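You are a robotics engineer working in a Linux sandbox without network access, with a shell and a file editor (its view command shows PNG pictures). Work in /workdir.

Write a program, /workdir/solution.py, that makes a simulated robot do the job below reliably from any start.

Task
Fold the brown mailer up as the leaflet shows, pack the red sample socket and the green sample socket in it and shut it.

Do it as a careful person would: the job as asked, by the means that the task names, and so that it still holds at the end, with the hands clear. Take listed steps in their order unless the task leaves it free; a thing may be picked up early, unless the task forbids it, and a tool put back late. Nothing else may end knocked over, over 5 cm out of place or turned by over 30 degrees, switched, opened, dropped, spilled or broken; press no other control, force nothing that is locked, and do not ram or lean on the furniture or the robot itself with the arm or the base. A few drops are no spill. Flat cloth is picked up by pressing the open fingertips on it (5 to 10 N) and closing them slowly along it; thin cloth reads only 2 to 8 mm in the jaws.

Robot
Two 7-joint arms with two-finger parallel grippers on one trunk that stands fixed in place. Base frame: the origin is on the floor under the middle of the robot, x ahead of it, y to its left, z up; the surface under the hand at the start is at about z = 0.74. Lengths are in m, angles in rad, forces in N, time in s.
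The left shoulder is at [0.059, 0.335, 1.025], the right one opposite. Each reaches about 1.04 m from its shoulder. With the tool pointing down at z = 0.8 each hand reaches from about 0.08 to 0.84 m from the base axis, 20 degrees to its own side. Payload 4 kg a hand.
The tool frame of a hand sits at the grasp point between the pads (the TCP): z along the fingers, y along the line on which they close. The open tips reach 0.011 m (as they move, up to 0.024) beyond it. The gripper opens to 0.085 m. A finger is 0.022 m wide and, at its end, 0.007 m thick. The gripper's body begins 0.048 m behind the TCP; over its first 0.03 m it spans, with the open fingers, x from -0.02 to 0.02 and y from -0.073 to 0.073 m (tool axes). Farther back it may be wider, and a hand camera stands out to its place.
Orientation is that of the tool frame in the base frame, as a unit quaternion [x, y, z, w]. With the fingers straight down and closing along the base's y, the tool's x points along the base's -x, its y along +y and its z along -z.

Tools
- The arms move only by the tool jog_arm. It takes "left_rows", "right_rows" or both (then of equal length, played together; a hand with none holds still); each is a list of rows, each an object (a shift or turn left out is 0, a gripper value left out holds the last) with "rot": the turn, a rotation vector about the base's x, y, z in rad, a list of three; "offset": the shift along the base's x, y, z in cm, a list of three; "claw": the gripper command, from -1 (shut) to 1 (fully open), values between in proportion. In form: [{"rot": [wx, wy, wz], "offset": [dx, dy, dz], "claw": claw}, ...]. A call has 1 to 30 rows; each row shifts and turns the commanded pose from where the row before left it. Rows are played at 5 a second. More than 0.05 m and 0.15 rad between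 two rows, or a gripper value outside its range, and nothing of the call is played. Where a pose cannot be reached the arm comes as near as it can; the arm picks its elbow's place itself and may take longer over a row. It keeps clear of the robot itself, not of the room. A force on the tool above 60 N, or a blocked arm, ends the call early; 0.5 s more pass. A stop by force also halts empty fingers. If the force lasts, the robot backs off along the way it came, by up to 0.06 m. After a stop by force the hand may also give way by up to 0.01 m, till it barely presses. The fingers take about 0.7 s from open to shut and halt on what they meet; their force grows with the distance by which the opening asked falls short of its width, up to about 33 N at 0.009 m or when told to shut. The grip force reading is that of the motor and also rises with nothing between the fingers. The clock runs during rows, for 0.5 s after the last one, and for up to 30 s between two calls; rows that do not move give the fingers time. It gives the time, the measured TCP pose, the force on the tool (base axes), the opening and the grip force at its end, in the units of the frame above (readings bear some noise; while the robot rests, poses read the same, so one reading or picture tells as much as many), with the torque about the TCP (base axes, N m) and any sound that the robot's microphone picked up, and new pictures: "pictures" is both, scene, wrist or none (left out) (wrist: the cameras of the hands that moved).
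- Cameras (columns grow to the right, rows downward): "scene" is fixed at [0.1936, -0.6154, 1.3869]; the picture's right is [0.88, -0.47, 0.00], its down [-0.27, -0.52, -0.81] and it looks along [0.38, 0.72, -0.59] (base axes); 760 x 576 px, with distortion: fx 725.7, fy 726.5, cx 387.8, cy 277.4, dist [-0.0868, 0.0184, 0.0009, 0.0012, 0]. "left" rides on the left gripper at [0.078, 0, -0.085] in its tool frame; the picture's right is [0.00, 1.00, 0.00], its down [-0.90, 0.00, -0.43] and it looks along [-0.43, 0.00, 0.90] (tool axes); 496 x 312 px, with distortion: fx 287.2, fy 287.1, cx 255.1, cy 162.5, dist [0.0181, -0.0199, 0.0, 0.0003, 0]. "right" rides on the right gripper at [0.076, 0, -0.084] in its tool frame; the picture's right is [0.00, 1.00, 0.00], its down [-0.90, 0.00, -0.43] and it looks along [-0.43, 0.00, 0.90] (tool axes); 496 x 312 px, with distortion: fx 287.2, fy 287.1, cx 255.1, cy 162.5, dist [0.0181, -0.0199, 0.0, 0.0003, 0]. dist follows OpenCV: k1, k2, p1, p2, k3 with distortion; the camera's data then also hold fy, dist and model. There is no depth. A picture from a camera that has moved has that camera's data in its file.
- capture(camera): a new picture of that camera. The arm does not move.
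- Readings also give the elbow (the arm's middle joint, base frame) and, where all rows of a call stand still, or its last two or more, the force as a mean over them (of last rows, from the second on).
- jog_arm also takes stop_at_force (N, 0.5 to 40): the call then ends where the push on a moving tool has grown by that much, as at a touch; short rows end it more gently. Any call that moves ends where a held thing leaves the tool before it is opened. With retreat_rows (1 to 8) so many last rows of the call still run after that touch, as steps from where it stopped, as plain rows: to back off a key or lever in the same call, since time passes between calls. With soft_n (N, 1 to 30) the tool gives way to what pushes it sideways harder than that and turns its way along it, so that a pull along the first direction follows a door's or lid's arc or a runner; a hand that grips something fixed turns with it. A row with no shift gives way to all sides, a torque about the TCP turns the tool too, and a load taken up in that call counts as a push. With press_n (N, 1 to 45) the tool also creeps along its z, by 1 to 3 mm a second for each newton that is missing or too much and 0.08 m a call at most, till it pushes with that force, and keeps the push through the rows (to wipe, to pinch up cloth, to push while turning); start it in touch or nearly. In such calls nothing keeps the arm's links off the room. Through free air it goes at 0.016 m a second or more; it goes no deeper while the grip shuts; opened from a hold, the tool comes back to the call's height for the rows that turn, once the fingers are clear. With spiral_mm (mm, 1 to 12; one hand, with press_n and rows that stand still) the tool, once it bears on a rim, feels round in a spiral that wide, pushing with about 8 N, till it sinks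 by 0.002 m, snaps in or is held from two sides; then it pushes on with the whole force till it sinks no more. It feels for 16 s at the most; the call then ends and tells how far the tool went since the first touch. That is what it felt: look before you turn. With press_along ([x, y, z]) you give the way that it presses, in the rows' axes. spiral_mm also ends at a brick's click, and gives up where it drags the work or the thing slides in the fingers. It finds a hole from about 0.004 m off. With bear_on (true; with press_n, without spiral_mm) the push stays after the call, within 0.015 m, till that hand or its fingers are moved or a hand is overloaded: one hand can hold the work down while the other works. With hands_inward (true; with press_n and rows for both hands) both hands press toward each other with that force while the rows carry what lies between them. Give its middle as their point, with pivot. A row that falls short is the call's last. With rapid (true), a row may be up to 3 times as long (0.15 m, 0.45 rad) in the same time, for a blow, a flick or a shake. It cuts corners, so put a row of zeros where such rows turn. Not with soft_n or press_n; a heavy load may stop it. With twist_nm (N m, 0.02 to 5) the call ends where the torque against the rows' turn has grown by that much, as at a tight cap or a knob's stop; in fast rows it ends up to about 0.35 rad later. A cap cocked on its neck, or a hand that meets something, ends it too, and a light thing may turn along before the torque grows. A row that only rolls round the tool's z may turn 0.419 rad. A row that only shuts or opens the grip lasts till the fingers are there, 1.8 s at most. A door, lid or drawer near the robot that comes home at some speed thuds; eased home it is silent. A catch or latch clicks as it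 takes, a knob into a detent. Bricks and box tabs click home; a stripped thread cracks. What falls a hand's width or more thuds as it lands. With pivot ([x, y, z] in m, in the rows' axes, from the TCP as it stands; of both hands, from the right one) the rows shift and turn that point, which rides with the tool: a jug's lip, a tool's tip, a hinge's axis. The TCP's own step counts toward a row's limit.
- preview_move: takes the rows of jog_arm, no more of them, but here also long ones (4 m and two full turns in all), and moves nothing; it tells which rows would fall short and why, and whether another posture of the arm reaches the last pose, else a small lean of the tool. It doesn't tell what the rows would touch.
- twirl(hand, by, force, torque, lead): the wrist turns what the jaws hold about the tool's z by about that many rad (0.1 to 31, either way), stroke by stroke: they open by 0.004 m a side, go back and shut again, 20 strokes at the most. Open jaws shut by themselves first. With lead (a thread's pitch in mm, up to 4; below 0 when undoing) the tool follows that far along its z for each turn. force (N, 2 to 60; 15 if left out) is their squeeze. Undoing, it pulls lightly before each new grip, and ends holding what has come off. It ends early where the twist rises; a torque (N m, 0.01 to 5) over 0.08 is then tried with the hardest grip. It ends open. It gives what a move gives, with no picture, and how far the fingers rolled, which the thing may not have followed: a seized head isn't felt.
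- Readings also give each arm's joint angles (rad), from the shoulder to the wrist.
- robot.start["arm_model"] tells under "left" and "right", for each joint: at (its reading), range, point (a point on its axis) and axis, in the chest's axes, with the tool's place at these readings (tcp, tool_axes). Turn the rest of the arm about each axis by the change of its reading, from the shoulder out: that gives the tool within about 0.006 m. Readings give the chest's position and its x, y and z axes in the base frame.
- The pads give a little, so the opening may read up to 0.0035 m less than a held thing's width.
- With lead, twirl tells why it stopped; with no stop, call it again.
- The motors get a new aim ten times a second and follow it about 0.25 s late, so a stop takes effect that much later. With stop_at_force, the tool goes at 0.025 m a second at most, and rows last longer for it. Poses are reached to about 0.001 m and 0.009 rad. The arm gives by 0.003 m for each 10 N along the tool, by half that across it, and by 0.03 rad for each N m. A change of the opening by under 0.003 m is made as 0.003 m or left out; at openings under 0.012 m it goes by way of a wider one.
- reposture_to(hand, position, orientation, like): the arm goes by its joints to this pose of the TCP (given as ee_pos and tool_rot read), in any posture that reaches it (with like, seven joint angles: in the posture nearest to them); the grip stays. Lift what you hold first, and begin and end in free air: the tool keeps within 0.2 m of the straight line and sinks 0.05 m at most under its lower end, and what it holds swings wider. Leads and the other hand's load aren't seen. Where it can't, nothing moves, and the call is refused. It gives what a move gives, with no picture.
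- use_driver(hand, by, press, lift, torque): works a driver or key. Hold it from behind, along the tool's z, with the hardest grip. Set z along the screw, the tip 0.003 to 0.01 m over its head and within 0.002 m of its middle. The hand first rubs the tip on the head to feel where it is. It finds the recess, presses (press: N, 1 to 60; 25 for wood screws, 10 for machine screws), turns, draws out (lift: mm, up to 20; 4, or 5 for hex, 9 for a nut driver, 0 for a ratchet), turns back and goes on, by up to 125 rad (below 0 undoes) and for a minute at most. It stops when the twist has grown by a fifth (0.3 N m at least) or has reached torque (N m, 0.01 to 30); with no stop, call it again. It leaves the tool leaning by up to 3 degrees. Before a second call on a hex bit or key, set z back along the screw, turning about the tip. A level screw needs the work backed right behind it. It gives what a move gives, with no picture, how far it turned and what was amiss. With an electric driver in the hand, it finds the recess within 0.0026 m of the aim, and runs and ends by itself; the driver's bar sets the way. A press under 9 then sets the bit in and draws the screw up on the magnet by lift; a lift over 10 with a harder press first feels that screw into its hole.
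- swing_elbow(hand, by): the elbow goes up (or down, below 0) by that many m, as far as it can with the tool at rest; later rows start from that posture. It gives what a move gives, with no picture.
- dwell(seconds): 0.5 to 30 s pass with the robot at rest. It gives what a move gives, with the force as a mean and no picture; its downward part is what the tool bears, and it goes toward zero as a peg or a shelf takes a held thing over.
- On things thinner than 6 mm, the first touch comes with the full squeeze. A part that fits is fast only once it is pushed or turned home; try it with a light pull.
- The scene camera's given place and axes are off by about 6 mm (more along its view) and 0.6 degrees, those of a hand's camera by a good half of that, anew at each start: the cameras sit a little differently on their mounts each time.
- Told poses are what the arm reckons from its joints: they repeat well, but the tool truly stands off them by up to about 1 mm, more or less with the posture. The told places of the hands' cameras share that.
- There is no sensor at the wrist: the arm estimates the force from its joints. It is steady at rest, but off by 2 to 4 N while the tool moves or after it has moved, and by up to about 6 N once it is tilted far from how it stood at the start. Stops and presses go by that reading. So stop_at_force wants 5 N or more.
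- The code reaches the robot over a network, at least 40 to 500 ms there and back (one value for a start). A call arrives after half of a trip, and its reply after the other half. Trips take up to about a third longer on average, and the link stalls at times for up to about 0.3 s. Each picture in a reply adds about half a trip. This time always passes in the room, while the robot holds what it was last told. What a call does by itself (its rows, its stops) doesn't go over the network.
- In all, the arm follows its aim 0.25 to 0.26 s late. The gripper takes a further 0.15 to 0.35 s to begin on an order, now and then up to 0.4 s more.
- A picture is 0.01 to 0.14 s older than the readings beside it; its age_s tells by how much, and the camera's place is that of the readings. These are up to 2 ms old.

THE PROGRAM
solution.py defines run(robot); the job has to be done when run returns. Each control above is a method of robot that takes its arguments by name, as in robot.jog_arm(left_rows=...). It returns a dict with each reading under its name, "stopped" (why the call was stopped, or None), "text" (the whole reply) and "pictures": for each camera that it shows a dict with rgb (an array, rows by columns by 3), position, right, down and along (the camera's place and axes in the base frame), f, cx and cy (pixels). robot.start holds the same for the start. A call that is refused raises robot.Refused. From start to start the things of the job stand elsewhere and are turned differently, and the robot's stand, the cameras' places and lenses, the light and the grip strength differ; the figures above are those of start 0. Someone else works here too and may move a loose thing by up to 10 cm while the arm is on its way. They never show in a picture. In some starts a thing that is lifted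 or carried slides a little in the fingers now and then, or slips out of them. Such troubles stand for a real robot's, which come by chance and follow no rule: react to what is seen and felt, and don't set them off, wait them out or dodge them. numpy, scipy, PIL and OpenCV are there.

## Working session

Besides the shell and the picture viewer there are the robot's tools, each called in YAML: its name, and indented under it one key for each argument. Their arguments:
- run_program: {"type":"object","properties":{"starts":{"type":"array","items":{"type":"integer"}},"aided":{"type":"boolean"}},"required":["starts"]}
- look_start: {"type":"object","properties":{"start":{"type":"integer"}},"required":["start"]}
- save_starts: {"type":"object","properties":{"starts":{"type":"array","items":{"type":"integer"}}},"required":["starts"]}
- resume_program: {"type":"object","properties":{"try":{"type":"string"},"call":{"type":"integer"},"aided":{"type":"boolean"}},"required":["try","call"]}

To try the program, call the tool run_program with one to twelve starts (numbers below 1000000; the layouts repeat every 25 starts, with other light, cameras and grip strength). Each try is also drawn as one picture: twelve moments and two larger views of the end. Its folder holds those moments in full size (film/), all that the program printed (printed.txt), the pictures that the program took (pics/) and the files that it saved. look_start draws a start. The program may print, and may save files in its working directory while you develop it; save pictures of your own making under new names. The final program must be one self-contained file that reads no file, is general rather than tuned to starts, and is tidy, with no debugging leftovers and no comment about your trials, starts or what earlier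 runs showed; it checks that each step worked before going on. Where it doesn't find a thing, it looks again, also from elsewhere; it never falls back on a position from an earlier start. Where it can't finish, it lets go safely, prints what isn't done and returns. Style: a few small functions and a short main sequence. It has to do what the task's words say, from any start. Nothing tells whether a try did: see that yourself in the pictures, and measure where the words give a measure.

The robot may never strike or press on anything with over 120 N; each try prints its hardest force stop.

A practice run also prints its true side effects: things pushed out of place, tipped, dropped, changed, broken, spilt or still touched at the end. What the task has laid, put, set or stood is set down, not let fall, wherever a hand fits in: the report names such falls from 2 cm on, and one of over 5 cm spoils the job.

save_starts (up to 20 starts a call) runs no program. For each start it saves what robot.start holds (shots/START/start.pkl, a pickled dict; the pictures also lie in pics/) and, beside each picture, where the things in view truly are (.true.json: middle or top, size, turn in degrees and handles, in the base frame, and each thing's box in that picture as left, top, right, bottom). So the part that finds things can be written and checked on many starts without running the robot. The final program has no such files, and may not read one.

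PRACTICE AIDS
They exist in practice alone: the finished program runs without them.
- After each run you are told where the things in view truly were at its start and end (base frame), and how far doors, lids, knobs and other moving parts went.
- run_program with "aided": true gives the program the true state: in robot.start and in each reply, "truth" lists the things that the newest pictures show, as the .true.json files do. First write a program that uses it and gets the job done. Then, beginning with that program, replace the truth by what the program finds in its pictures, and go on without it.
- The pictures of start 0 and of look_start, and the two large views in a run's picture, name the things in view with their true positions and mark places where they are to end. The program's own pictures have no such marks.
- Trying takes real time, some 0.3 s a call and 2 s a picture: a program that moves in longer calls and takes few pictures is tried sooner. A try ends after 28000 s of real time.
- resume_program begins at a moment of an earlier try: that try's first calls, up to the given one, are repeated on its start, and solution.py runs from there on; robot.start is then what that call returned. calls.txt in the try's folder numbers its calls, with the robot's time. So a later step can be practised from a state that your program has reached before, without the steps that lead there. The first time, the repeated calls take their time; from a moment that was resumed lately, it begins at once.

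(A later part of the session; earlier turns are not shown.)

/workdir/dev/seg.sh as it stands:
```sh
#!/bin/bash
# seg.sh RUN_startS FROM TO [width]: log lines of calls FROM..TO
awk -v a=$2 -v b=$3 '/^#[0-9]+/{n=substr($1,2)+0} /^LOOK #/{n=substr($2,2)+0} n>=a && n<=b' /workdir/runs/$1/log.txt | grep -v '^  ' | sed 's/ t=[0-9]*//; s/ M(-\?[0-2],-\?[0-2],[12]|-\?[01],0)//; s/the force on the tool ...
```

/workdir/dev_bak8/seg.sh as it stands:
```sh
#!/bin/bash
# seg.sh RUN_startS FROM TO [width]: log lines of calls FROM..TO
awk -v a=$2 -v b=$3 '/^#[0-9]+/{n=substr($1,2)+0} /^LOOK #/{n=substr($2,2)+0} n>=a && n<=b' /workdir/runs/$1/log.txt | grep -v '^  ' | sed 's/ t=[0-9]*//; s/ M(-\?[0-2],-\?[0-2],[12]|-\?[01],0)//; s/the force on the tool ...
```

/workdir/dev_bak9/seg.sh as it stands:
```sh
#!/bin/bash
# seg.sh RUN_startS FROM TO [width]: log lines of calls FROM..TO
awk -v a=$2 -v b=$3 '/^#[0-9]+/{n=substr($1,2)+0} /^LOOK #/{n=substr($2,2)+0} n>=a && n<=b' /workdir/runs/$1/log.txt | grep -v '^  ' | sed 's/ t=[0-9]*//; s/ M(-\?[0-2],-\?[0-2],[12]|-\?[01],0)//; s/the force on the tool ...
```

```bash
cd /workdir && cat dev/core.py && cat dev/main.py
```

```text
from contextlib import suppress

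import cv2
import numpy as np
from scipy.ndimage import binary_fill_holes
from scipy.spatial.transform import Rotation

LEFT, RIGHT = 1, -1
NAME = {LEFT: "left", RIGHT: "right"}
FIELDS = ("x", "y", "z", "turn", "lean_x", "lean_y", "gap")
OPEN = 85.0
X, Y, Z = np.eye(3)
SHOULDER = np.array([59.0, 335.0, 1025.0])
POSTURE = np.array([-5, 24, -48, 84, 20, 70, 145])


class Failed(Exception):
    """A step did not work."""


def sin(degrees):
    return np.sin(np.radians(degrees))


def cos(degrees):
    return np.cos(np.radians(degrees))


def spin(degrees):
    return Rotation.from_euler("z", degrees, degrees=True)


def attitude(turn, lean_x, lean_y):
    """Fingers down, the camera's side turned from x, the wrist leaning toward x and y."""
    lean = Rotation.from_rotvec([-lean_y, lean_x, 0], degrees=True)
    return lean * spin(turn) * Rotation.from_quat([1, 0, 0, 0])


def finger_length(gap):
    """How far the fingertips stand beyond the TCP at this opening."""
    return np.sqrt(57.5 ** 2 - (gap / 2 - 5.5) ** 2) - 33


def at(x=None, y=None, z=None, turn=None, lean_x=None, lean_y=None, gap=None, step=42):
    """A waypoint of the fingertips; what is left out stays. step is mm a row."""
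    return np.array([x, y, z, turn, lean_x, lean_y, gap, step], float)


def against(point, normal, turn, lean_x, lean_y, gap=0, step=12):
    """The waypoint at which the fingertips' corner touches a face at this point."""
    axes = attitude(turn, lean_x, lean_y).as_matrix()[:, :2]
    facing = np.asarray(normal, float) @ axes
    tip = point + axes @ (np.clip(3 * facing, -1, 1) * [11, gap / 2 + 6.6])
    return at(*tip, turn, lean_x, lean_y, gap, step)


class Hands:
    """Moves both hands in the mailer's frame, with y counted toward each hand's own side."""

    def __init__(self, robot):
        self.robot = robot
        self.state = dict(robot.start)
        self.origin = np.array([400.0, 0.0, 740.0])
        self.yaw = 0.0
        self.heard = ""
        self.gap = {side: self.opening(side) for side in NAME}
        self.goal = {side: self.measured(side) for side in NAME}
        self.aim = dict(self.goal)
        self.heading = {side: -side * 180.0 for side in NAME}

    def measured(self, side):
        return (np.array(self.state[NAME[side] + "_ee_pos"]) * 1000,
                Rotation.from_quat(self.state[NAME[side] + "_tool_rot"]))

    def opening(self, side):
        return self.state[NAME[side] + "_opening"] * 1000

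    def force(self, side):
        return spin(-self.yaw).apply(self.state[NAME[side] + "_ft_force"]) * [1, side, 1]

    def local(self, point, side=LEFT):
        """A point of the base frame in the mailer's frame."""
        return spin(-self.yaw).apply(point - self.origin) * [1, side, 1]

    def span(self, side, x, y):
        """How far a place on the mailer lies from a shoulder, seen from above."""
        return np.linalg.norm((self.local(SHOULDER * [1, side, 1], side) - [x, y, 0])[:2])

    def to_base(self, side, pose):
        x, y, z, turn, lean_x, lean_y, gap = pose
        tool = spin(self.yaw) * attitude(side * turn, lean_x, side * lean_y)
        tip = self.origin + spin(self.yaw).apply([x, side * y, z])
        return tip - tool.apply([0, 0, finger_length(gap)]), tool

    def from_base(self, side, tcp, tool, gap):
        tip = self.local(tcp + tool.apply([0, 0, finger_length(gap)]), side)
        tool = spin(-self.yaw) * tool
        up = tool.apply([0, 0, -1])
        lean_x, lean_y = np.degrees(up[:2] / np.sinc(np.arccos(np.clip(up[2], -1, 1)) / np.pi))
        turn = (attitude(0, lean_x, lean_y).inv() * tool).as_rotvec(degrees=True)[2]
        last = self.heading[side] - self.yaw
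        turn = last + (-turn - last + 180) % 360 - 180
        return np.array([*tip, side * turn, lean_x, side * lean_y, gap])

    def tip(self, side):
        return self.from_base(side, *self.measured(side), self.opening(side))

    def within_reach(self, side, pose):
        """Leans the hand as far as it takes to keep the wrist at a distance that the arm can span."""
        pose = pose.copy()
        for _ in range(40):
            tcp, tool = self.to_base(side, pose)
            arm = tcp - tool.apply([0, 0, 310]) - SHOULDER * [1, side, 1]
            span = np.linalg.norm(arm)
            if 265 < span < 715:
                break
            outward = spin(-self.yaw).apply(arm)[:2] * [1, side] / np.linalg.norm(arm[:2])
            pose[4:6] += outward * np.sign(500 - span)
        return pose

    def rows(self, side, path):
        pose = self.from_base(side, *self.goal[side], self.gap[side])
        tcp, tool = self.aim[side]
        rows = []
        for waypoint in path:
            goal = self.within_reach(side, np.where(np.isnan(waypoint[:7]), pose, waypoint[:7]))
            change = goal - pose
            swing = np.linalg.norm(change[4:6]) + abs(change[3])
            count = int(np.ceil(max(np.linalg.norm(change[:3]) / waypoint[7], swing / 7.5, abs(change[6]) / 20, 1)))
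            for i in range(1, count + 1):
                next_tcp, next_tool = self.to_base(side, pose + change * i / count)
                rows.append({"offset": list((next_tcp - tcp) / 10),
                             "rot": list((next_tool * tool.inv()).as_rotvec()),
                             "claw": float(np.clip((pose[6] + change[6] * i / count) / OPEN * 2 - 1, -1, 1))})
                tcp, tool = next_tcp, next_tool
            pose = goal
        self.aim[side] = self.goal[side] = tcp, tool
        self.gap[side] = pose[6]
        self.heading[side] = side * pose[3] + self.yaw
        return rows

    def note(self, reply):
        self.state.update(reply)
        self.heard += reply["text"]

    def move(self, paths, **options):
        """Plays each hand's waypoints together; tells whether a touch that was asked for ended the move."""
        rows = {side: self.rows(side, path) for side, path in paths.items()}
        count = max(map(len, rows.values()))
        for first in range(0, count, 30):
            batch = {NAME[side] + "_rows": (own + [{}] * count)[first:min(first + 30, count)]
                     for side, own in rows.items()}
            self.note(self.robot.jog_arm(**batch, **options))
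            stopped = self.state["stopped"]
            if stopped or "out of reach" in self.state["text"]:
                self.settle(*NAME)
                if stopped and "left the tool" in stopped:
                    return self.move({side: self.remainder(side, path) for side, path in paths.items()}, **options)
                if stopped and options:
                    return True
                raise Failed(stopped or "a hand cannot reach its place")
        for side in paths:
            if self.tip(side)[2] > 100 and np.linalg.norm(self.force(side)) < 7:
                self.aim[side] = self.measured(side)
        return False

    def remainder(self, side, path):
        """The waypoints that still lie ahead of a hand that was stopped on its way."""
        places = [self.tip(side)[:3]]
        for waypoint in path:
            places.append(np.where(np.isnan(waypoint[:3]), places[-1], waypoint[:3]))
        return path[np.argmin(np.linalg.norm(places[1:] - places[0], axis=1)):]

    def back_off(self):
        """Loosens the grip of the hands that are down at the work and draws them back along their fingers."""
        self.settle(*NAME)
        low = [side for side in NAME if self.tip(side)[2] < 215]
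        for side in low:
            self.grip(side, min(self.opening(side) + 16, OPEN))
        for side in low:
            tip = self.tip(side)
            back = attitude(*tip[3:6]).apply([0, 0, -1])
            with suppress(Failed):
                self.move({side: [at(*tip[:3] + 110 * back, step=20)]})
        self.ready()

    def grip(self, side, gap):
        """Opens or shuts the fingers where they are and tells their opening once they have stopped."""
        self.gap[side] = gap
        for _ in range(3):
            before = self.opening(side)
            self.note(self.robot.jog_arm(**{NAME[side] + "_rows": [{"claw": gap / OPEN * 2 - 1}]}))
            if self.state["stopped"]:
                self.settle(*NAME)
            if self.opening(side) > gap - 4 and (before < gap or self.opening(side) < before - 2):
                break
        return self.opening(side)

    def bear_down(self, side, force):
        """Deepens a hand's press until it bears on the work with this force."""
        for _ in range(4):
            missing = force - self.force(side)[2]
            if missing < 4:
                return
            depth = self.from_base(side, *self.goal[side], self.gap[side])[2]
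            self.move({side: [at(z=depth - min(missing / 2.4, 9), step=6)]})
        if self.force(side)[2] < force / 2:
            raise Failed("the hand found nothing to press on")

    def ready(self):
        """Brings an arm whose joints have wound up back to its usual posture, high above the work."""
        for side in sorted(NAME, key=lambda side: -side * self.aim[side][0][1]):
            usual = np.r_[POSTURE[:6], -25 - side * self.heading[side]]
            if np.abs(np.degrees(self.state[NAME[side] + "_joint angles"]) - usual).max() > 50:
                with suppress(Failed):
                    self.move({side: [at(z=340)]})
                self.note(self.robot.reposture_to(hand=NAME[side], position=[0.45, side * 0.24, 1.11],
                                                  orientation=[0, 1, 0, 0], like=list(np.radians(POSTURE))))
                self.heading[side] = -side * 180.0
                self.settle(side)

    def settle(self, *sides):
        """Takes the measured pose of hands that are free as their aim."""
        for side in sides:
            self.aim[side] = self.goal[side] = self.measured(side)

    def wait(self, seconds):
        self.note(self.robot.dwell(seconds=seconds))


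# ---------------------------------------------------------------- the job


def attempt(hands, eyes, step, expected, done=None):
    """Takes a step and looks at the result, up to four times. step is told how often it has been tried."""
    for tried in range(4):
        hands.ready()
        try:
            step(tried)
        except Failed as trouble:
            print("A step broke off:", trouble)
            hands.back_off()
        folded = eyes.check(expected)
        if done() if done else folded:
            return
    raise Failed("four tries did not do it")


def farther_hand(hands, x, y):
    return max(NAME, key=lambda side: hands.span(side, x, y))


def find_sockets(eyes):
    return [eyes.find_socket(colour) for colour in COLOURS]


def shift(hands, eyes, mover, place):
    """Brings the mailer to a handier place, if it isn't there. The work goes on wherever it ends."""
    def there():
        return np.linalg.norm(hands.origin[:2] - place[:2]) < 7 and abs(hands.yaw - place[2]) < 2.9

    with suppress(Failed):
        if not there():
            attempt(hands, eyes, lambda tried: mover(hands, farther_hand(hands, -54, 10), *place), {}, there)


def find_things(hands, eyes):
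    hands.ready()
    eyes.find_mailer()
    shift(hands, eyes, drag_flat, flat_place(hands, find_sockets(eyes)))


def fold_front(hands, eyes):
    side = farther_hand(hands, -134, 25)
    attempt(hands, eyes, lambda tried: fold_front_wall(hands, side, eyes.angles["front"], 2 * tried), {"front": 86},
            lambda: eyes.angles["front"] > 81)


def fold_back(hands, eyes):
    sockets = find_sockets(eyes)
    side = min(NAME, key=lambda side: root_trouble(hands, sockets, side, hands.origin[0], hands.yaw))
    attempt(hands, eyes, lambda tried: raise_back_wall(hands, side, 2 * tried), {"back": 42})
    attempt(hands, eyes, lambda tried: crease_back_wall(hands, side, 3 * tried), {"back": 86},
            lambda: eyes.angles["back"] > 83)


def fold_all_ears(hands, eyes):
    shift(hands, eyes, slide_box, best_place(hands, find_sockets(eyes)))
    for side in NAME:
        attempt(hands, eyes, lambda tried: fold_ears(hands, side), {("front ear", side): 84, ("back ear", side): 84})


def fold_sides(hands, eyes):
    for side in (RIGHT, LEFT):
        attempt(hands, eyes, lambda tried: raise_side_wall(hands, side, 2 * tried), {("outer", side): 39})
    for side in NAME:
        upright = ["front", "back"] + [(name, side) for name in ("outer", "top", "inner", "front ear", "back ear")]
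        hands.heard = ""
        attempt(hands, eyes, lambda tried: lock_side_wall(hands, side, eyes.angles), dict.fromkeys(upright, 88),
                lambda: hands.heard.count("click") >= 2 and eyes.angles["outer", side] > 80)


def pack_sockets(hands, eyes):
    slot = LEFT if hands.local(eyes.find_socket("red"))[1] > hands.local(eyes.find_socket("green"))[1] else RIGHT
    for colour, slot in zip(COLOURS, (slot, -slot)):
        attempt(hands, eyes, lambda tried: pack_socket(hands, eyes, colour, slot), {},
                lambda: np.all(np.abs(hands.local(eyes.find_socket(colour), slot)[:2] - [0, SLOT_Y]) < [22, 16]))


def shut_mailer(hands, eyes):
    x, y, _ = hands.origin
    if abs(hands.yaw) > 8 or x < 410 or abs(y) > 100:
        shift(hands, eyes, slide_box, (max(x, 420), np.clip(y, -95, 95), 0))
    attempt(hands, eyes, lambda tried: fold_flap(hands, LEFT if hands.origin[1] < 0 else RIGHT), {"flap": 46})
    for side in NAME:
        attempt(hands, eyes, lambda tried: fold_wing(hands, side), {("wing", side): 95})
    shut_lid(hands, RIGHT)
    if not eyes.check({"lid": 91, "flap": 88}) or eyes.angles["lid"] < 84:
        raise Failed("the lid is not down")


STAGES = {"finding the mailer": find_things, "the front wall": fold_front, "the back wall": fold_back,
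          "the ears": fold_all_ears, "the side walls": fold_sides, "packing the sockets": pack_sockets,
          "shutting the lid": shut_mailer}
```

```bash
cd /workdir && cat dev/steps.py
```

```text
# ---------------------------------------------------------------- folding


HALF_X, HALF_Y = 54.0, 93.3


class Crease:
    """A panel that points along `flat` from a point on its crease and folds toward `toward`."""

    def __init__(self, point, flat, toward):
        self.point, self.flat, self.toward = np.array(point, float), flat, toward

    def along(self, angle):
        return self.flat * cos(angle) + self.toward * sin(angle)

    def face(self, angle, reach, turn, lean_x, lean_y, step=14):
        """The fingertips against the panel's outside."""
        normal = self.along(angle - 90)
        return against(self.point + reach * self.along(angle) + 1.5 * normal, normal, turn, lean_x, lean_y, 0, step)

    def edge(self, angle, reach, squeeze, turn, under=2.0, lean_y=0, step=14):
        """The fingers' side against the panel's cut edge, their tips by `under` below it."""
        corner = self.point + reach * self.along(angle) - squeeze * self.along(angle / 2) - under * Z
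        return against(corner, self.flat, turn, 0, lean_y, step=step)


def between(angle, table):
    """Reads the rows {angle: values} of a table at any angle."""
    return [np.interp(angle, list(table), column) for column in zip(*table.values())]


def hold(hands, side, x, y, turn, lean_x, lean_y, gap=0, force=30, aside=0):
    """Sets the fingertips on the flat card and presses on it. They come down `aside` from there along x."""
    x, y, z = against(np.array([x, y, 3.0]), Z, turn, lean_x, lean_y, gap)[:3]
    hands.move({side: [at(turn=turn, lean_x=lean_x, lean_y=lean_y, gap=gap), at(x + aside, y, z + 120)]})
    hands.move({side: [at(z=z + 45), at(x, z=z + 8, step=20), at(z=z - 0.3 * force, step=8)]})
    hands.bear_down(side, force)


LIFT_OFF = [at(z=18, step=10), at(z=120)]
LEAVE_FLOOR = [at(z=14, step=10), at(-30, z=48, step=20), at(z=120)]


def above(waypoint):
    return [at(None, None, None, *waypoint[3:7]), at(*waypoint[:2], 150), at(z=waypoint[2] + 10)]


def pry_up(hands, side, crease, reach, angle, turn, squeeze):
    """Drags a flat panel up by its cut edge and lets it spring back to a slant."""
    hands.move({side: [at(z=-6, step=6), at(*crease.edge(0, reach, squeeze, turn)[:2], -6, step=5)]})
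    hands.move({side: [crease.edge(a, reach, squeeze, turn, step=step)
                       for a, step in ((3, 2), (8, 4), (angle / 2, 7), (angle, 9))]})
    hands.move({side: [crease.edge(angle * 0.6, reach, -3, turn), crease.edge(angle * 0.25, reach, -10, turn),
                       crease.edge(0, reach, -10, turn, under=0)]})


def room(places, x, yaw, hands, middle, half):
    """How near some places come to a rectangle on the mailer, if that lay at x and yaw."""
    offsets = spin(-yaw).apply(np.array(places) - [x, *hands.origin[1:]])[:, :2]
    return np.linalg.norm(np.maximum(np.abs(offsets - middle) - half, 0), axis=1).min()


def wrist_span(hands, side, x, yaw, wrist):
    """How far a wrist over the mailer would be from its shoulder, if the mailer lay at x and yaw."""
    return np.linalg.norm([x, *hands.origin[1:]] + spin(yaw).apply(np.multiply(wrist, [1, side, 1])) - SHOULDER * [1, side, 1])


def root_trouble(hands, sockets, side, x, yaw):
    """How hard it is for a hand to get at the root of its wing, past the sockets."""
    span = wrist_span(hands, side, x, yaw, (235, 104, 334))
    return 3 * max(0, 38 - room(sockets, x, yaw, hands, (235, side * 104), (20, 40))) + max(0, span - 700) + span / 100


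def flat_place(hands, sockets):
    """The nearest place for the flat mailer that leaves the fingers room at its front edge and at a wing's root."""
    x = max(hands.origin[0], 205 + 123 * cos(hands.yaw))

    def cost(turn):
        yaw = hands.yaw + turn
        swept = max(0, 25 - room(sockets, x, yaw, hands, (205, 0), (85, 77)))
        return min(root_trouble(hands, sockets, side, x, yaw) for side in NAME) + 5 * swept + abs(turn) + 10 * (turn != 0)

    return x, hands.origin[1], hands.yaw + min(range(-24, 25, 3), key=cost)


def drag_flat(hands, side, x, y, yaw):
    """Presses on the flat mailer's floor and drags it to another place."""
    hold(hands, side, 0, 0, 0, 0, 0, OPEN, 15)
    hands.origin[:2], hands.yaw = (x, y), yaw
    hands.move({side: [at(0, 0, turn=0, step=8)]})
    hands.move({side: LIFT_OFF})


def fold_front_wall(hands, side, angle, harder):
    """Drags the front wall up from the angle it has and presses it far over the floor, so that it springs back to upright."""
    wall = Crease((-HALF_X, 25, 1.5), -X, Z)
    drag = {12: (2, 13, 0), 16: (7, 15, 0), 30: (6, 20, 5), 50: (3, 20, 10), 85: (1, 14, 10)}

    def edge(angle):
        squeeze, under, lean_y = between(angle, drag)
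        return wall.edge(angle, 69, squeeze, -180, under, lean_y, step=8)

    hold(hands, -side, 28, 25, 0, 22, 22, force=37)
    hands.move({side: above(wall.edge(0, 74, 0, -180))})
    if angle < 12:
        pry_up(hands, side, wall, 69, 42, -180, 15 + harder)
    hands.move({side: [edge(a) for a in (12, 16, 23, 30, 40, 50, 65, 85)]})
    over = [wall.face(a, reach, -180, 0, 10) for a, reach in ((90, 57), (115, 59), (128, 63), (140, 68))]
    hands.move({side: over[1:] + [at(0, z=37 - harder * (angle > 70), step=6)]})
    hands.wait(5)
    hands.move({side: over[::-1] + [at(-90, z=58), at(z=120)]})
    hands.move({-side: LIFT_OFF})


def raise_back_wall(hands, side, harder):
    """Drags the back wall and the lid up by the root of a wing."""
    wall = Crease((HALF_X, 106, 1.5), X, Z)
    drag = {0: (6, 3, 0), 8: (6, 8, 0), 25: (4, 9, 15), 45: (2, 11, 28), 65: (0, 16, 30), 95: (0, 20, 30)}

    def edge(angle, slack=0):
        squeeze, under, lean_y = between(angle, drag)
        return wall.edge(angle, 160, squeeze - slack, -160, under, lean_y)

    hands.move({side: above(wall.edge(0, 169, 0, -160))})
    hold(hands, -side, -10, -10, -180, -10, 0, OPEN, 35)
    pry_up(hands, side, wall, 160, 30, -160, 10 + harder)
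    hands.move({side: [edge(a) for a in (0, 3, 8, 16, 25, 35, 45, 55, 70, 83, 95)]})
    hands.wait(2)
    hands.move({side: [edge(70), edge(55), edge(40, 10), at(y=180, z=230)]})
    hands.move({-side: LIFT_OFF})


def crease_back_wall(hands, side, harder):
    """Swings the lid over, slides down it and presses the back wall far over the floor."""
    wall = Crease((HALF_X, 10, 1.5), X, Z)
    swing = [wall.face(a, 218, -160, 0, 10, step=25) for a in (105, 120, 135, 147)]
    slide = [wall.face(a, reach, -160, 5, 10, step=20) for a, reach in ((145, 140), (140, 66))]
    hands.move({side: [at(250, 130, 230, -160, 0, 10, 0), at(y=10)]})
    hold(hands, -side, 0, 200, -170, 0, 14)
    hands.move({side: [wall.edge(a, 236, 0, -160, 20, 10) for a in (42, 55, 70, 90)] + swing + slide})
    hands.move({side: [wall.face(156 + harder, 66, -160, 5, 10, step=6)]})
    hands.wait(6)
    hands.move({side: (swing + slide)[::-1] + [wall.face(a, 218, -160, 0, 10, step=25) for a in (92, 75)] + [at(130, 200, 240)]})
    hands.move({-side: LIFT_OFF})


def hold_floor(hands, side):
    """Presses on the floor between the raised walls, which the hand's sides keep from falling inward."""
    hold(hands, side, -6, 46, 90, 0, 11, aside=-24)


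def fold_ears(hands, side):
    back, front = Crease((58, 90, 0), Y, -X), Crease((-55, 90, 0), Y, X)
    rear = {0: (49, -8, 47), 55: (46, -12, 46), 100: (18, -10, 38), 145: (16, -16, 35)}
    if hands.span(side, -63, 252) < 275:
        rear.update({55: (46, -8, 50), 100: (22, -4, 52), 145: (20, -6, 52)})
    fore = {0: (38, 5, 10), 55: (38, 5, 30), 100: (16, 6, 38), 145: (14, 8, 38)}

    def push(ear, angle, table):
        height, lean_x, lean_y = between(angle, table)
        return ear.face(angle, 41, -180, lean_x, lean_y) + np.r_[0, 0, height, np.zeros(5)]

    hands.move({side: [at(-5, 210, 200, -180, 0, 20, 0), at(88, 185, 150, -180, 3, 47)]})
    hold_floor(hands, -side)
    hands.move({side: [at(z=90), at(88, 133, 50), at(48, 133, 49, lean_x=-8, step=10)]})
    hands.move({side: [push(back, a, rear) for a in np.linspace(45, 146, 8)]})
    hands.wait(5)
    hands.move({side: [push(back, a, rear) for a in (120, 95, 70)] + [at(y=165, z=40)]})
    hands.move({side: [at(-88, 165, 40, lean_x=5, lean_y=10), at(-88, 124, 38)]})
    hands.move({side: [push(front, a, fore) for a in np.linspace(0, 146, 10)]})
    hands.wait(5)
    hands.move({side: [push(front, a, fore) for a in (120, 95, 70)] + [at(y=150, z=40), at(-5, 210, 150)]})
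    hands.move({-side: LEAVE_FLOOR})


def finger(which, y, z, lean_y, gap, step=12, x=-19):
    """The waypoint that puts the gripping edge of the outer (1) or inner (-1) fingertip at y, z across a side wall."""
    return at(x, y - which * gap / 2 * cos(lean_y), z + which * gap / 2 * sin(lean_y), -180, 0, lean_y, gap, step)


def raise_side_wall(hands, side, harder):
    """Drags the side flap up by its cut edge, first its end alone, and lets it spring back to a slant."""
    def edge(hinge, angle, squeeze, under, lean_y=6, step=14):
        reach = 236.5 - hinge - squeeze
        y, z = hinge + reach * cos(angle) - under * sin(lean_y), 1.5 + reach * sin(angle) - under * cos(lean_y)
        return finger(1, y, z, lean_y, OPEN, step, -3)

    hands.move({side: above(edge(168, 0, -9, 0))})
    hold_floor(hands, -side)
    hands.move({side: [edge(168, 0, -9, 6.5, step=6), edge(168, 0, 5 + harder, 6.5, step=5)]})
    hands.move({side: [edge(168, a, 6 + harder, 2, step=step) for a, step in ((6, 2), (20, 4), (42, 6))]})
    hands.move({side: [edge(168, 25, -4, 2), edge(168, 10, -10, 2), edge(168, 0, -10, 0)]})
    hands.move({side: [edge(HALF_Y, 0, 4, 1, 6, 5)]})
    hands.move({side: [edge(HALF_Y, 10, 5, 14, 10, 5), edge(HALF_Y, 22, 4, 20, 22, 8), edge(HALF_Y, 35, 3, 22, 35)]
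                + [edge(HALF_Y, a, 2, 22, 40) for a in (50, 65, 80)]})
    hands.wait(2)
    hands.move({side: [edge(HALF_Y, 65, 0, 22, 40), edge(HALF_Y, 50, 0, 22, 40), edge(HALF_Y, 35, -15, 10, 35), at(y=200, z=165)]})
    hands.move({-side: LEAVE_FLOOR})


def roll_side_wall(hands, side, angles):
    """One finger rolls the inner wall over while the other keeps the outer wall upright."""
    outer, top, inner = np.cumsum([angles[name, side] for name in ("outer", "top", "inner")])
    y, z = [69, 7, 67] @ np.array([(cos(a), sin(a)) for a in (outer, top, inner)]) + [HALF_Y, 0]
    if outer > 80 and inner > 240:
        hands.move({side: [finger(1, 110, 130, 20, 58, 40), finger(1, 110, 50, 20, 58, 20), finger(1, 97, 44, 30, 58, 8)]})
    elif inner > 120:
        hands.move({side: [finger(1, 200, 130, 40, 70, 40), finger(1, 200, 30, 40, 70, 30), finger(1, 135, 42, 40, 70, 10),
                           finger(1, 100, 48, 40, 64, 8), finger(1, 97, 44, 30, 58, 8)]})
    else:
        hands.move({side: [finger(-1, y + 25, 165, 25, 10, 40), finger(-1, y + 25, z - 20, 25, 10, 30),
                           finger(-1, y - 10, z - 15, 30, 15, 20), finger(-1, min(y - 10, 150), 105, 40, 40, 20), finger(-1, 95, 112, 40, 64, 20)]})
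        hands.move({side: [finger(-1, 68, 106, 40, 64, 8), finger(-1, 49, 89, 40, 64, 8), finger(1, 97, 44, 30, 58, 8)]})
    hands.wait(2)


def latch_side_wall(hands, side):
    """Pinches the inner wall down over the ears, then presses on the wall's top to drive its tabs into their slots."""
    hands.move({side: [finger(1, *row, 8) for row in ((97, 44, 30, 58), (97, 40, 28, 44), (97, 35, 19, 37), (97, 24, 7, 34), (97, 17, 0, 33))]})
    hands.move({side: [finger(1, *row, 8) for row in ((96, 18, 0, 26), (96, 20, 0, 19), (95, 21, 0, 13), (93, 20, 0, 3))] + [at(), at()]})
    hands.grip(side, max(28, hands.opening(side) + 12))
    hands.move({side: [at(z=45, step=10), at(z=100), at(y=89)]})
    hands.grip(side, 0)
    hands.move({side: [at(z=80)]})
    for x, lean_x, depth in ((-15, 0, 61), (-28, 0, 58), (14, -14, 58)):
        if hands.heard.count("click") < 2:
            hands.move({side: [at(x, lean_x=lean_x), at(z=depth, step=4)]})
            hands.wait(1.5)
            hands.move({side: [at(z=80, step=10)]})
    hands.move({side: [at(z=120)]})


def lock_side_wall(hands, side, angles):
    """The ears must not stand high under the wall's top, so the front wall is held upright and the lid is pushed there."""
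    hold_front(hands, -side, 52)
    hands.move({side: [at(110, 170, 265, -160, 0, 10, 0), at(y=60), at(z=215), at(36, step=20), at(), at(90, step=12), at(y=190)]})
    roll_side_wall(hands, side, angles)
    latch_side_wall(hands, side)
    let_front_go(hands, -side)


# ---------------------------------------------------------------- shutting

LID = Crease((HALF_X, 0, 70.5), Z, -X)


def hold_front(hands, side, y=10):
    hands.move({side: [at(-66, 170, 150, 90, 0, 0, 40), at(z=105), at(y=y), at(z=66, step=20), at(-54.5, z=36, step=14)]})
    if not 1 < hands.grip(side, 0) < 6:
        raise Failed("the front wall is not in the fingers")
    hands.move({side: [at(z=33)]})


def let_front_go(hands, side):
    hands.move({side: [at(z=36)]})
    hands.grip(side, 28)
    hands.move({side: [at(-58, z=80), at(-64, z=100), at(y=170, gap=0)]})


def best_place(hands, sockets):
    """The nearest place for the half-folded mailer where both arms can lean beside it and no socket is in the way."""
    start = np.array([hands.origin[0], hands.yaw])

    def cost(place):
        cramped = sum(max(0, 300 - wrist_span(hands, side, *place, wrist)) for side in NAME for wrist in ((0, 370, 285), (-63, 252, 285)))
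        askew = max(0, abs(place[1] - hands.origin[1] / 15) - 8)
        return cramped + 2 * askew + np.abs(place - start) @ [0.05, 0.2] + 10 * np.any(place != start)

    places = [start + (x, yaw) for x in range(0, 141, 10) for yaw in range(-36, 37, 3)]
    places = [place for place in places
              if all(room(sockets, *start + (place - start) * part, hands, (0, 0), (55, 240)) > 52 for part in (0.5, 0.75, 1))]
    x, yaw = min([start] + places, key=cost)
    return x, hands.origin[1], yaw


def slide_box(hands, side, x, y, yaw):
    """Takes the mailer by its front wall and slides it to another place."""
    hold_front(hands, side)
    hands.move({side: [at(z=36)]})
    hands.origin[:2], hands.yaw = (x, y), yaw
    hands.move({side: [at(-54.5, 10, 36, 90, 0, 0, step=10)]})
    let_front_go(hands, side)


def fold_flap(hands, side):
    """Takes the tuck flap by its side and rolls it over, not too far: its spring is what keeps the lid shut."""
    flap = Crease((55.5, 0, 175.5), Z, -X)

    def grip(angle, y, gap, step=12):
        x, _, z = flap.point + 29 * flap.along(angle)
        return at(x, y, z, -90 - angle, 0, 90, gap, step)

    hold_front(hands, -side)
    hands.move({side: [grip(0, 160, 34, 40), grip(0, 52, 34, 25)]})
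    hands.grip(side, 0)
    hands.move({side: [grip(a, 52, 0) for a in np.linspace(0, 96, 13)]})
    hands.move({side: [grip(a, 52, 0) for a in np.linspace(96, 48, 7)]})
    hands.grip(side, 30)
    hands.move({side: [at(y=170)]})
    let_front_go(hands, -side)


def fold_wing(hands, side):
    """Sweeps a wing round and pinches it against the lid, so that it springs back to a right angle."""
    def tip(x, y, gap, step=14):
        return at(x + gap / 2, y, 128, -90, 0, 68, gap, step)

    hold_front(hands, -side)
    hands.move({side: [at(50, 190, 180, -90, 0, 68, 70), tip(75, 170, 70, 40), tip(75, 122, 70, 30)]})
    hands.move({side: [tip(60, 120, 70), tip(40, 110, 70), tip(24, 92, 70), tip(20, 74, 70), tip(20, 60, 60), tip(26, 48, 40)]})
    hands.move({side: [tip(40, 46, 18), tip(46, 46, 10)]})
    hands.wait(1)
    hands.move({side: [tip(30, 46, 40), tip(15, 60, 60), tip(10, 100, 70), at(y=170)]})
    let_front_go(hands, -side)


def lid_fork(angle, bend, reach, lean, gap=None):
    """One fingertip on the flap and one on the lid, with the lid and the flap bent so far."""
    flap = Crease(LID.point + 105 * LID.along(angle), Z, -X)
    front = flap.point + reach * flap.along(angle + bend) + 1.5 * flap.along(angle + bend - 90)
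    across, normal = X * cos(lean) - Z * sin(lean), LID.along(angle - 90)
    gap = gap or (1.5 + (LID.point - front) @ normal) / (across @ normal)
    x, _, z = front + across * gap / 2
    return at(x, 10, z, -90, lean, 0, gap, 12)


def shut_lid(hands, side):
    """Bends the flap in with one finger while the other brings the lid down."""
    hands.move({side: [at(55, 170, 240, -90, 0, 0, 70)],
                -side: [at(-5, 190, 200, 90, 0, 28, 70), at(y=110, z=100), at(y=95, z=82), at(z=58, step=7)]})
    hands.move({side: [at(y=10)] + [lid_fork(*row) for row in ((0, 46, 50, 0, 70), (0, 68, 50, 0, 70), (0, 90, 50, 0, 64), (3, 116, 49, 0))]})
    hands.move({side: [lid_fork(*row) for row in ((20, 116, 48, 0), (35, 117, 47, -5), (48, 117, 46, -10), (54, 117, 44, -15), (61, 116, 40, -15))]})
    hands.move({side: [lid_fork(68, 113, 32, -15)]})
    hands.move({side: [at(-40, z=86, lean_x=-3, gap=OPEN, step=6)]})
    hands.move({side: [at(-46, z=74, step=5), at(-48, z=62, step=4)]})
    hands.wait(5)
    hands.move({side: [at(z=80, step=6), at(z=140)]})
    hands.move({-side: [at(z=85, step=10), at(y=170, z=150)]})
```

```bash
cd /workdir && dev/seg.sh 046_start173 168 212 220
```

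```text
#168 side_wal l(91,191,216) F(1,1,-0) j-72,81,109 back=88 Router=36 
#169 side_wal l(-19,119,91) F(-1,2,-1) j-75,31,115 Lbe=89 Lfe=89 Linner=12 Louter=86 Lwalltop=5 
#170 side_wal l(-19,72,58) F(-0,1,2) j-67,33,105 Linner=21 Louter=90 Lwalltop=70 
#171 wait Linner=19 
#172 _side_wa l(-20,80,17) F(-0,-0,-1) j-55,62,100 Linner=59 Lwalltop=98 
#173 _side_wa l(-20,91,20) F(-0,-2,1) j-56,62,100 o9.2 back=86 Linner=109 Lwalltop=71 
#174 grip28 l(-20,92,20) F(-1,0,-0) j-56,62,100 Linner=103 Lwalltop=77 
#175 _side_wa l(-20,89,100) F(0,1,1) j-61,70,104 
#176 grip0 l(-20,89,100) F(1,1,1) j-61,70,104 
#177 _side_wa l(-19,89,80) F(0,1,1) j-60,68,103 
#178 _side_wa l(-15,88,71) F(-2,4,20) j-59,67,103 Linner=93 Lwalltop=87 heard: click, click
#179 wait 
#180 _side_wa l(-15,89,79) F(0,0,0) j-59,68,104 
#181 _side_wa l(-14,90,120) F(-0,-0,0) j-61,73,106 
#182 ront_go r(-56,52,36) F(0,0,-0) j-10,36,-124 o2.8 M(-1,-1,3|-0,0) 
#183 grip28 r(-56,52,36) F(0,0,0) j-10,36,-124 
#184 ront_go r(-65,170,101) F(-1,1,0) j-12,42,-107 
#185  l(-10,150,249) F(1,1,0) j-77,64,108 r(-10,151,249) F(-0,1,-0) j-39,65,-15 
#188  l(-10,150,249) F(0,1,-1) j-32,58,-35 r(-10,150,249) F(0,1,-0) j-88,74,124 
LOOK #190 lock L (496,-77,2) e(-1,0,0.0) [90,87,8]
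#191 front l(-54,52,36) F(-0,1,1) j-3,47,-137 back=88 
#192 grip0 l(-55,52,34) F(-0,1,2) j-3,46,-137 o2.8 
#193 front l(-55,52,34) F(-0,2,3) j-3,46,-137 o2.8 
#194 side_wal r(89,190,216) F(0,0,0) j-76,84,127 
#195 side_wal r(-17,124,94) F(0,5,1) j-84,52,142 o68.7 M(1,7,3|1,1) Rfe=87 Rinner=18 Router=55 Rwalltop=9 
#196 side_wal r(-13,93,77) F(-0,37,41) j-77,50,129 o60.8 M(1,16,1|1,0) Rinner=12 Rwalltop=15 
#197 wait M(1,16,1|1,0) 
#198 _side_wa r(-12,96,74) F(-1,3,3) j-76,51,129 o40.7 M(2,18,2|1,0) Rbe=87 Rinner=9 Router=59 Rwalltop=3 stopped in row 4 (right hand):  63 N 
STOPPED lock R stopped in row 4 (right hand):  63 N 
#199 grip19 l(-53,67,33) F(-1,1,0) j-2,47,-137 M(3,26,2|1,0) Router=55 
#200 grip61 r(-12,96,76) F(-1,1,0) j-76,50,129 M(3,26,1|-0,0) Router=52 
#201 off l(-52,62,143) F(0,1,-0) j-1,63,-137 M(4,28,1|-0,0) 
#202 off r(-13,141,176) F(0,2,1) j-87,64,137 M(2,30,1|-1,0) 
#203  l(-9,151,250) F(0,-0,-1) j-29,58,-34 r(-10,150,250) F(-1,1,-0) j-87,74,126 M(2,30,1|-1,0) 
#206  l(-10,150,250) F(2,0,-0) j-76,63,109 r(-10,151,249) F(-1,2,-1) j-39,65,-15 M(2,30,1|-1,0) 
LOOK #208 lock R NOT (497,-46,1) e(-0,1,0.3) Rfe=81/86 Router=40/? Rwalltop=-14/2 Rinner=24/8 [91,88,9]
#210 front l(-55,52,36) F(0,0,-0) j-1,43,-132 
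#211 grip0 l(-56,52,34) F(0,1,0) j-1,44,-132 o2.8 Rbe=85 
#212 front l(-56,52,34) F(-0,2,3) j-1,44,-132 o2.8 
```

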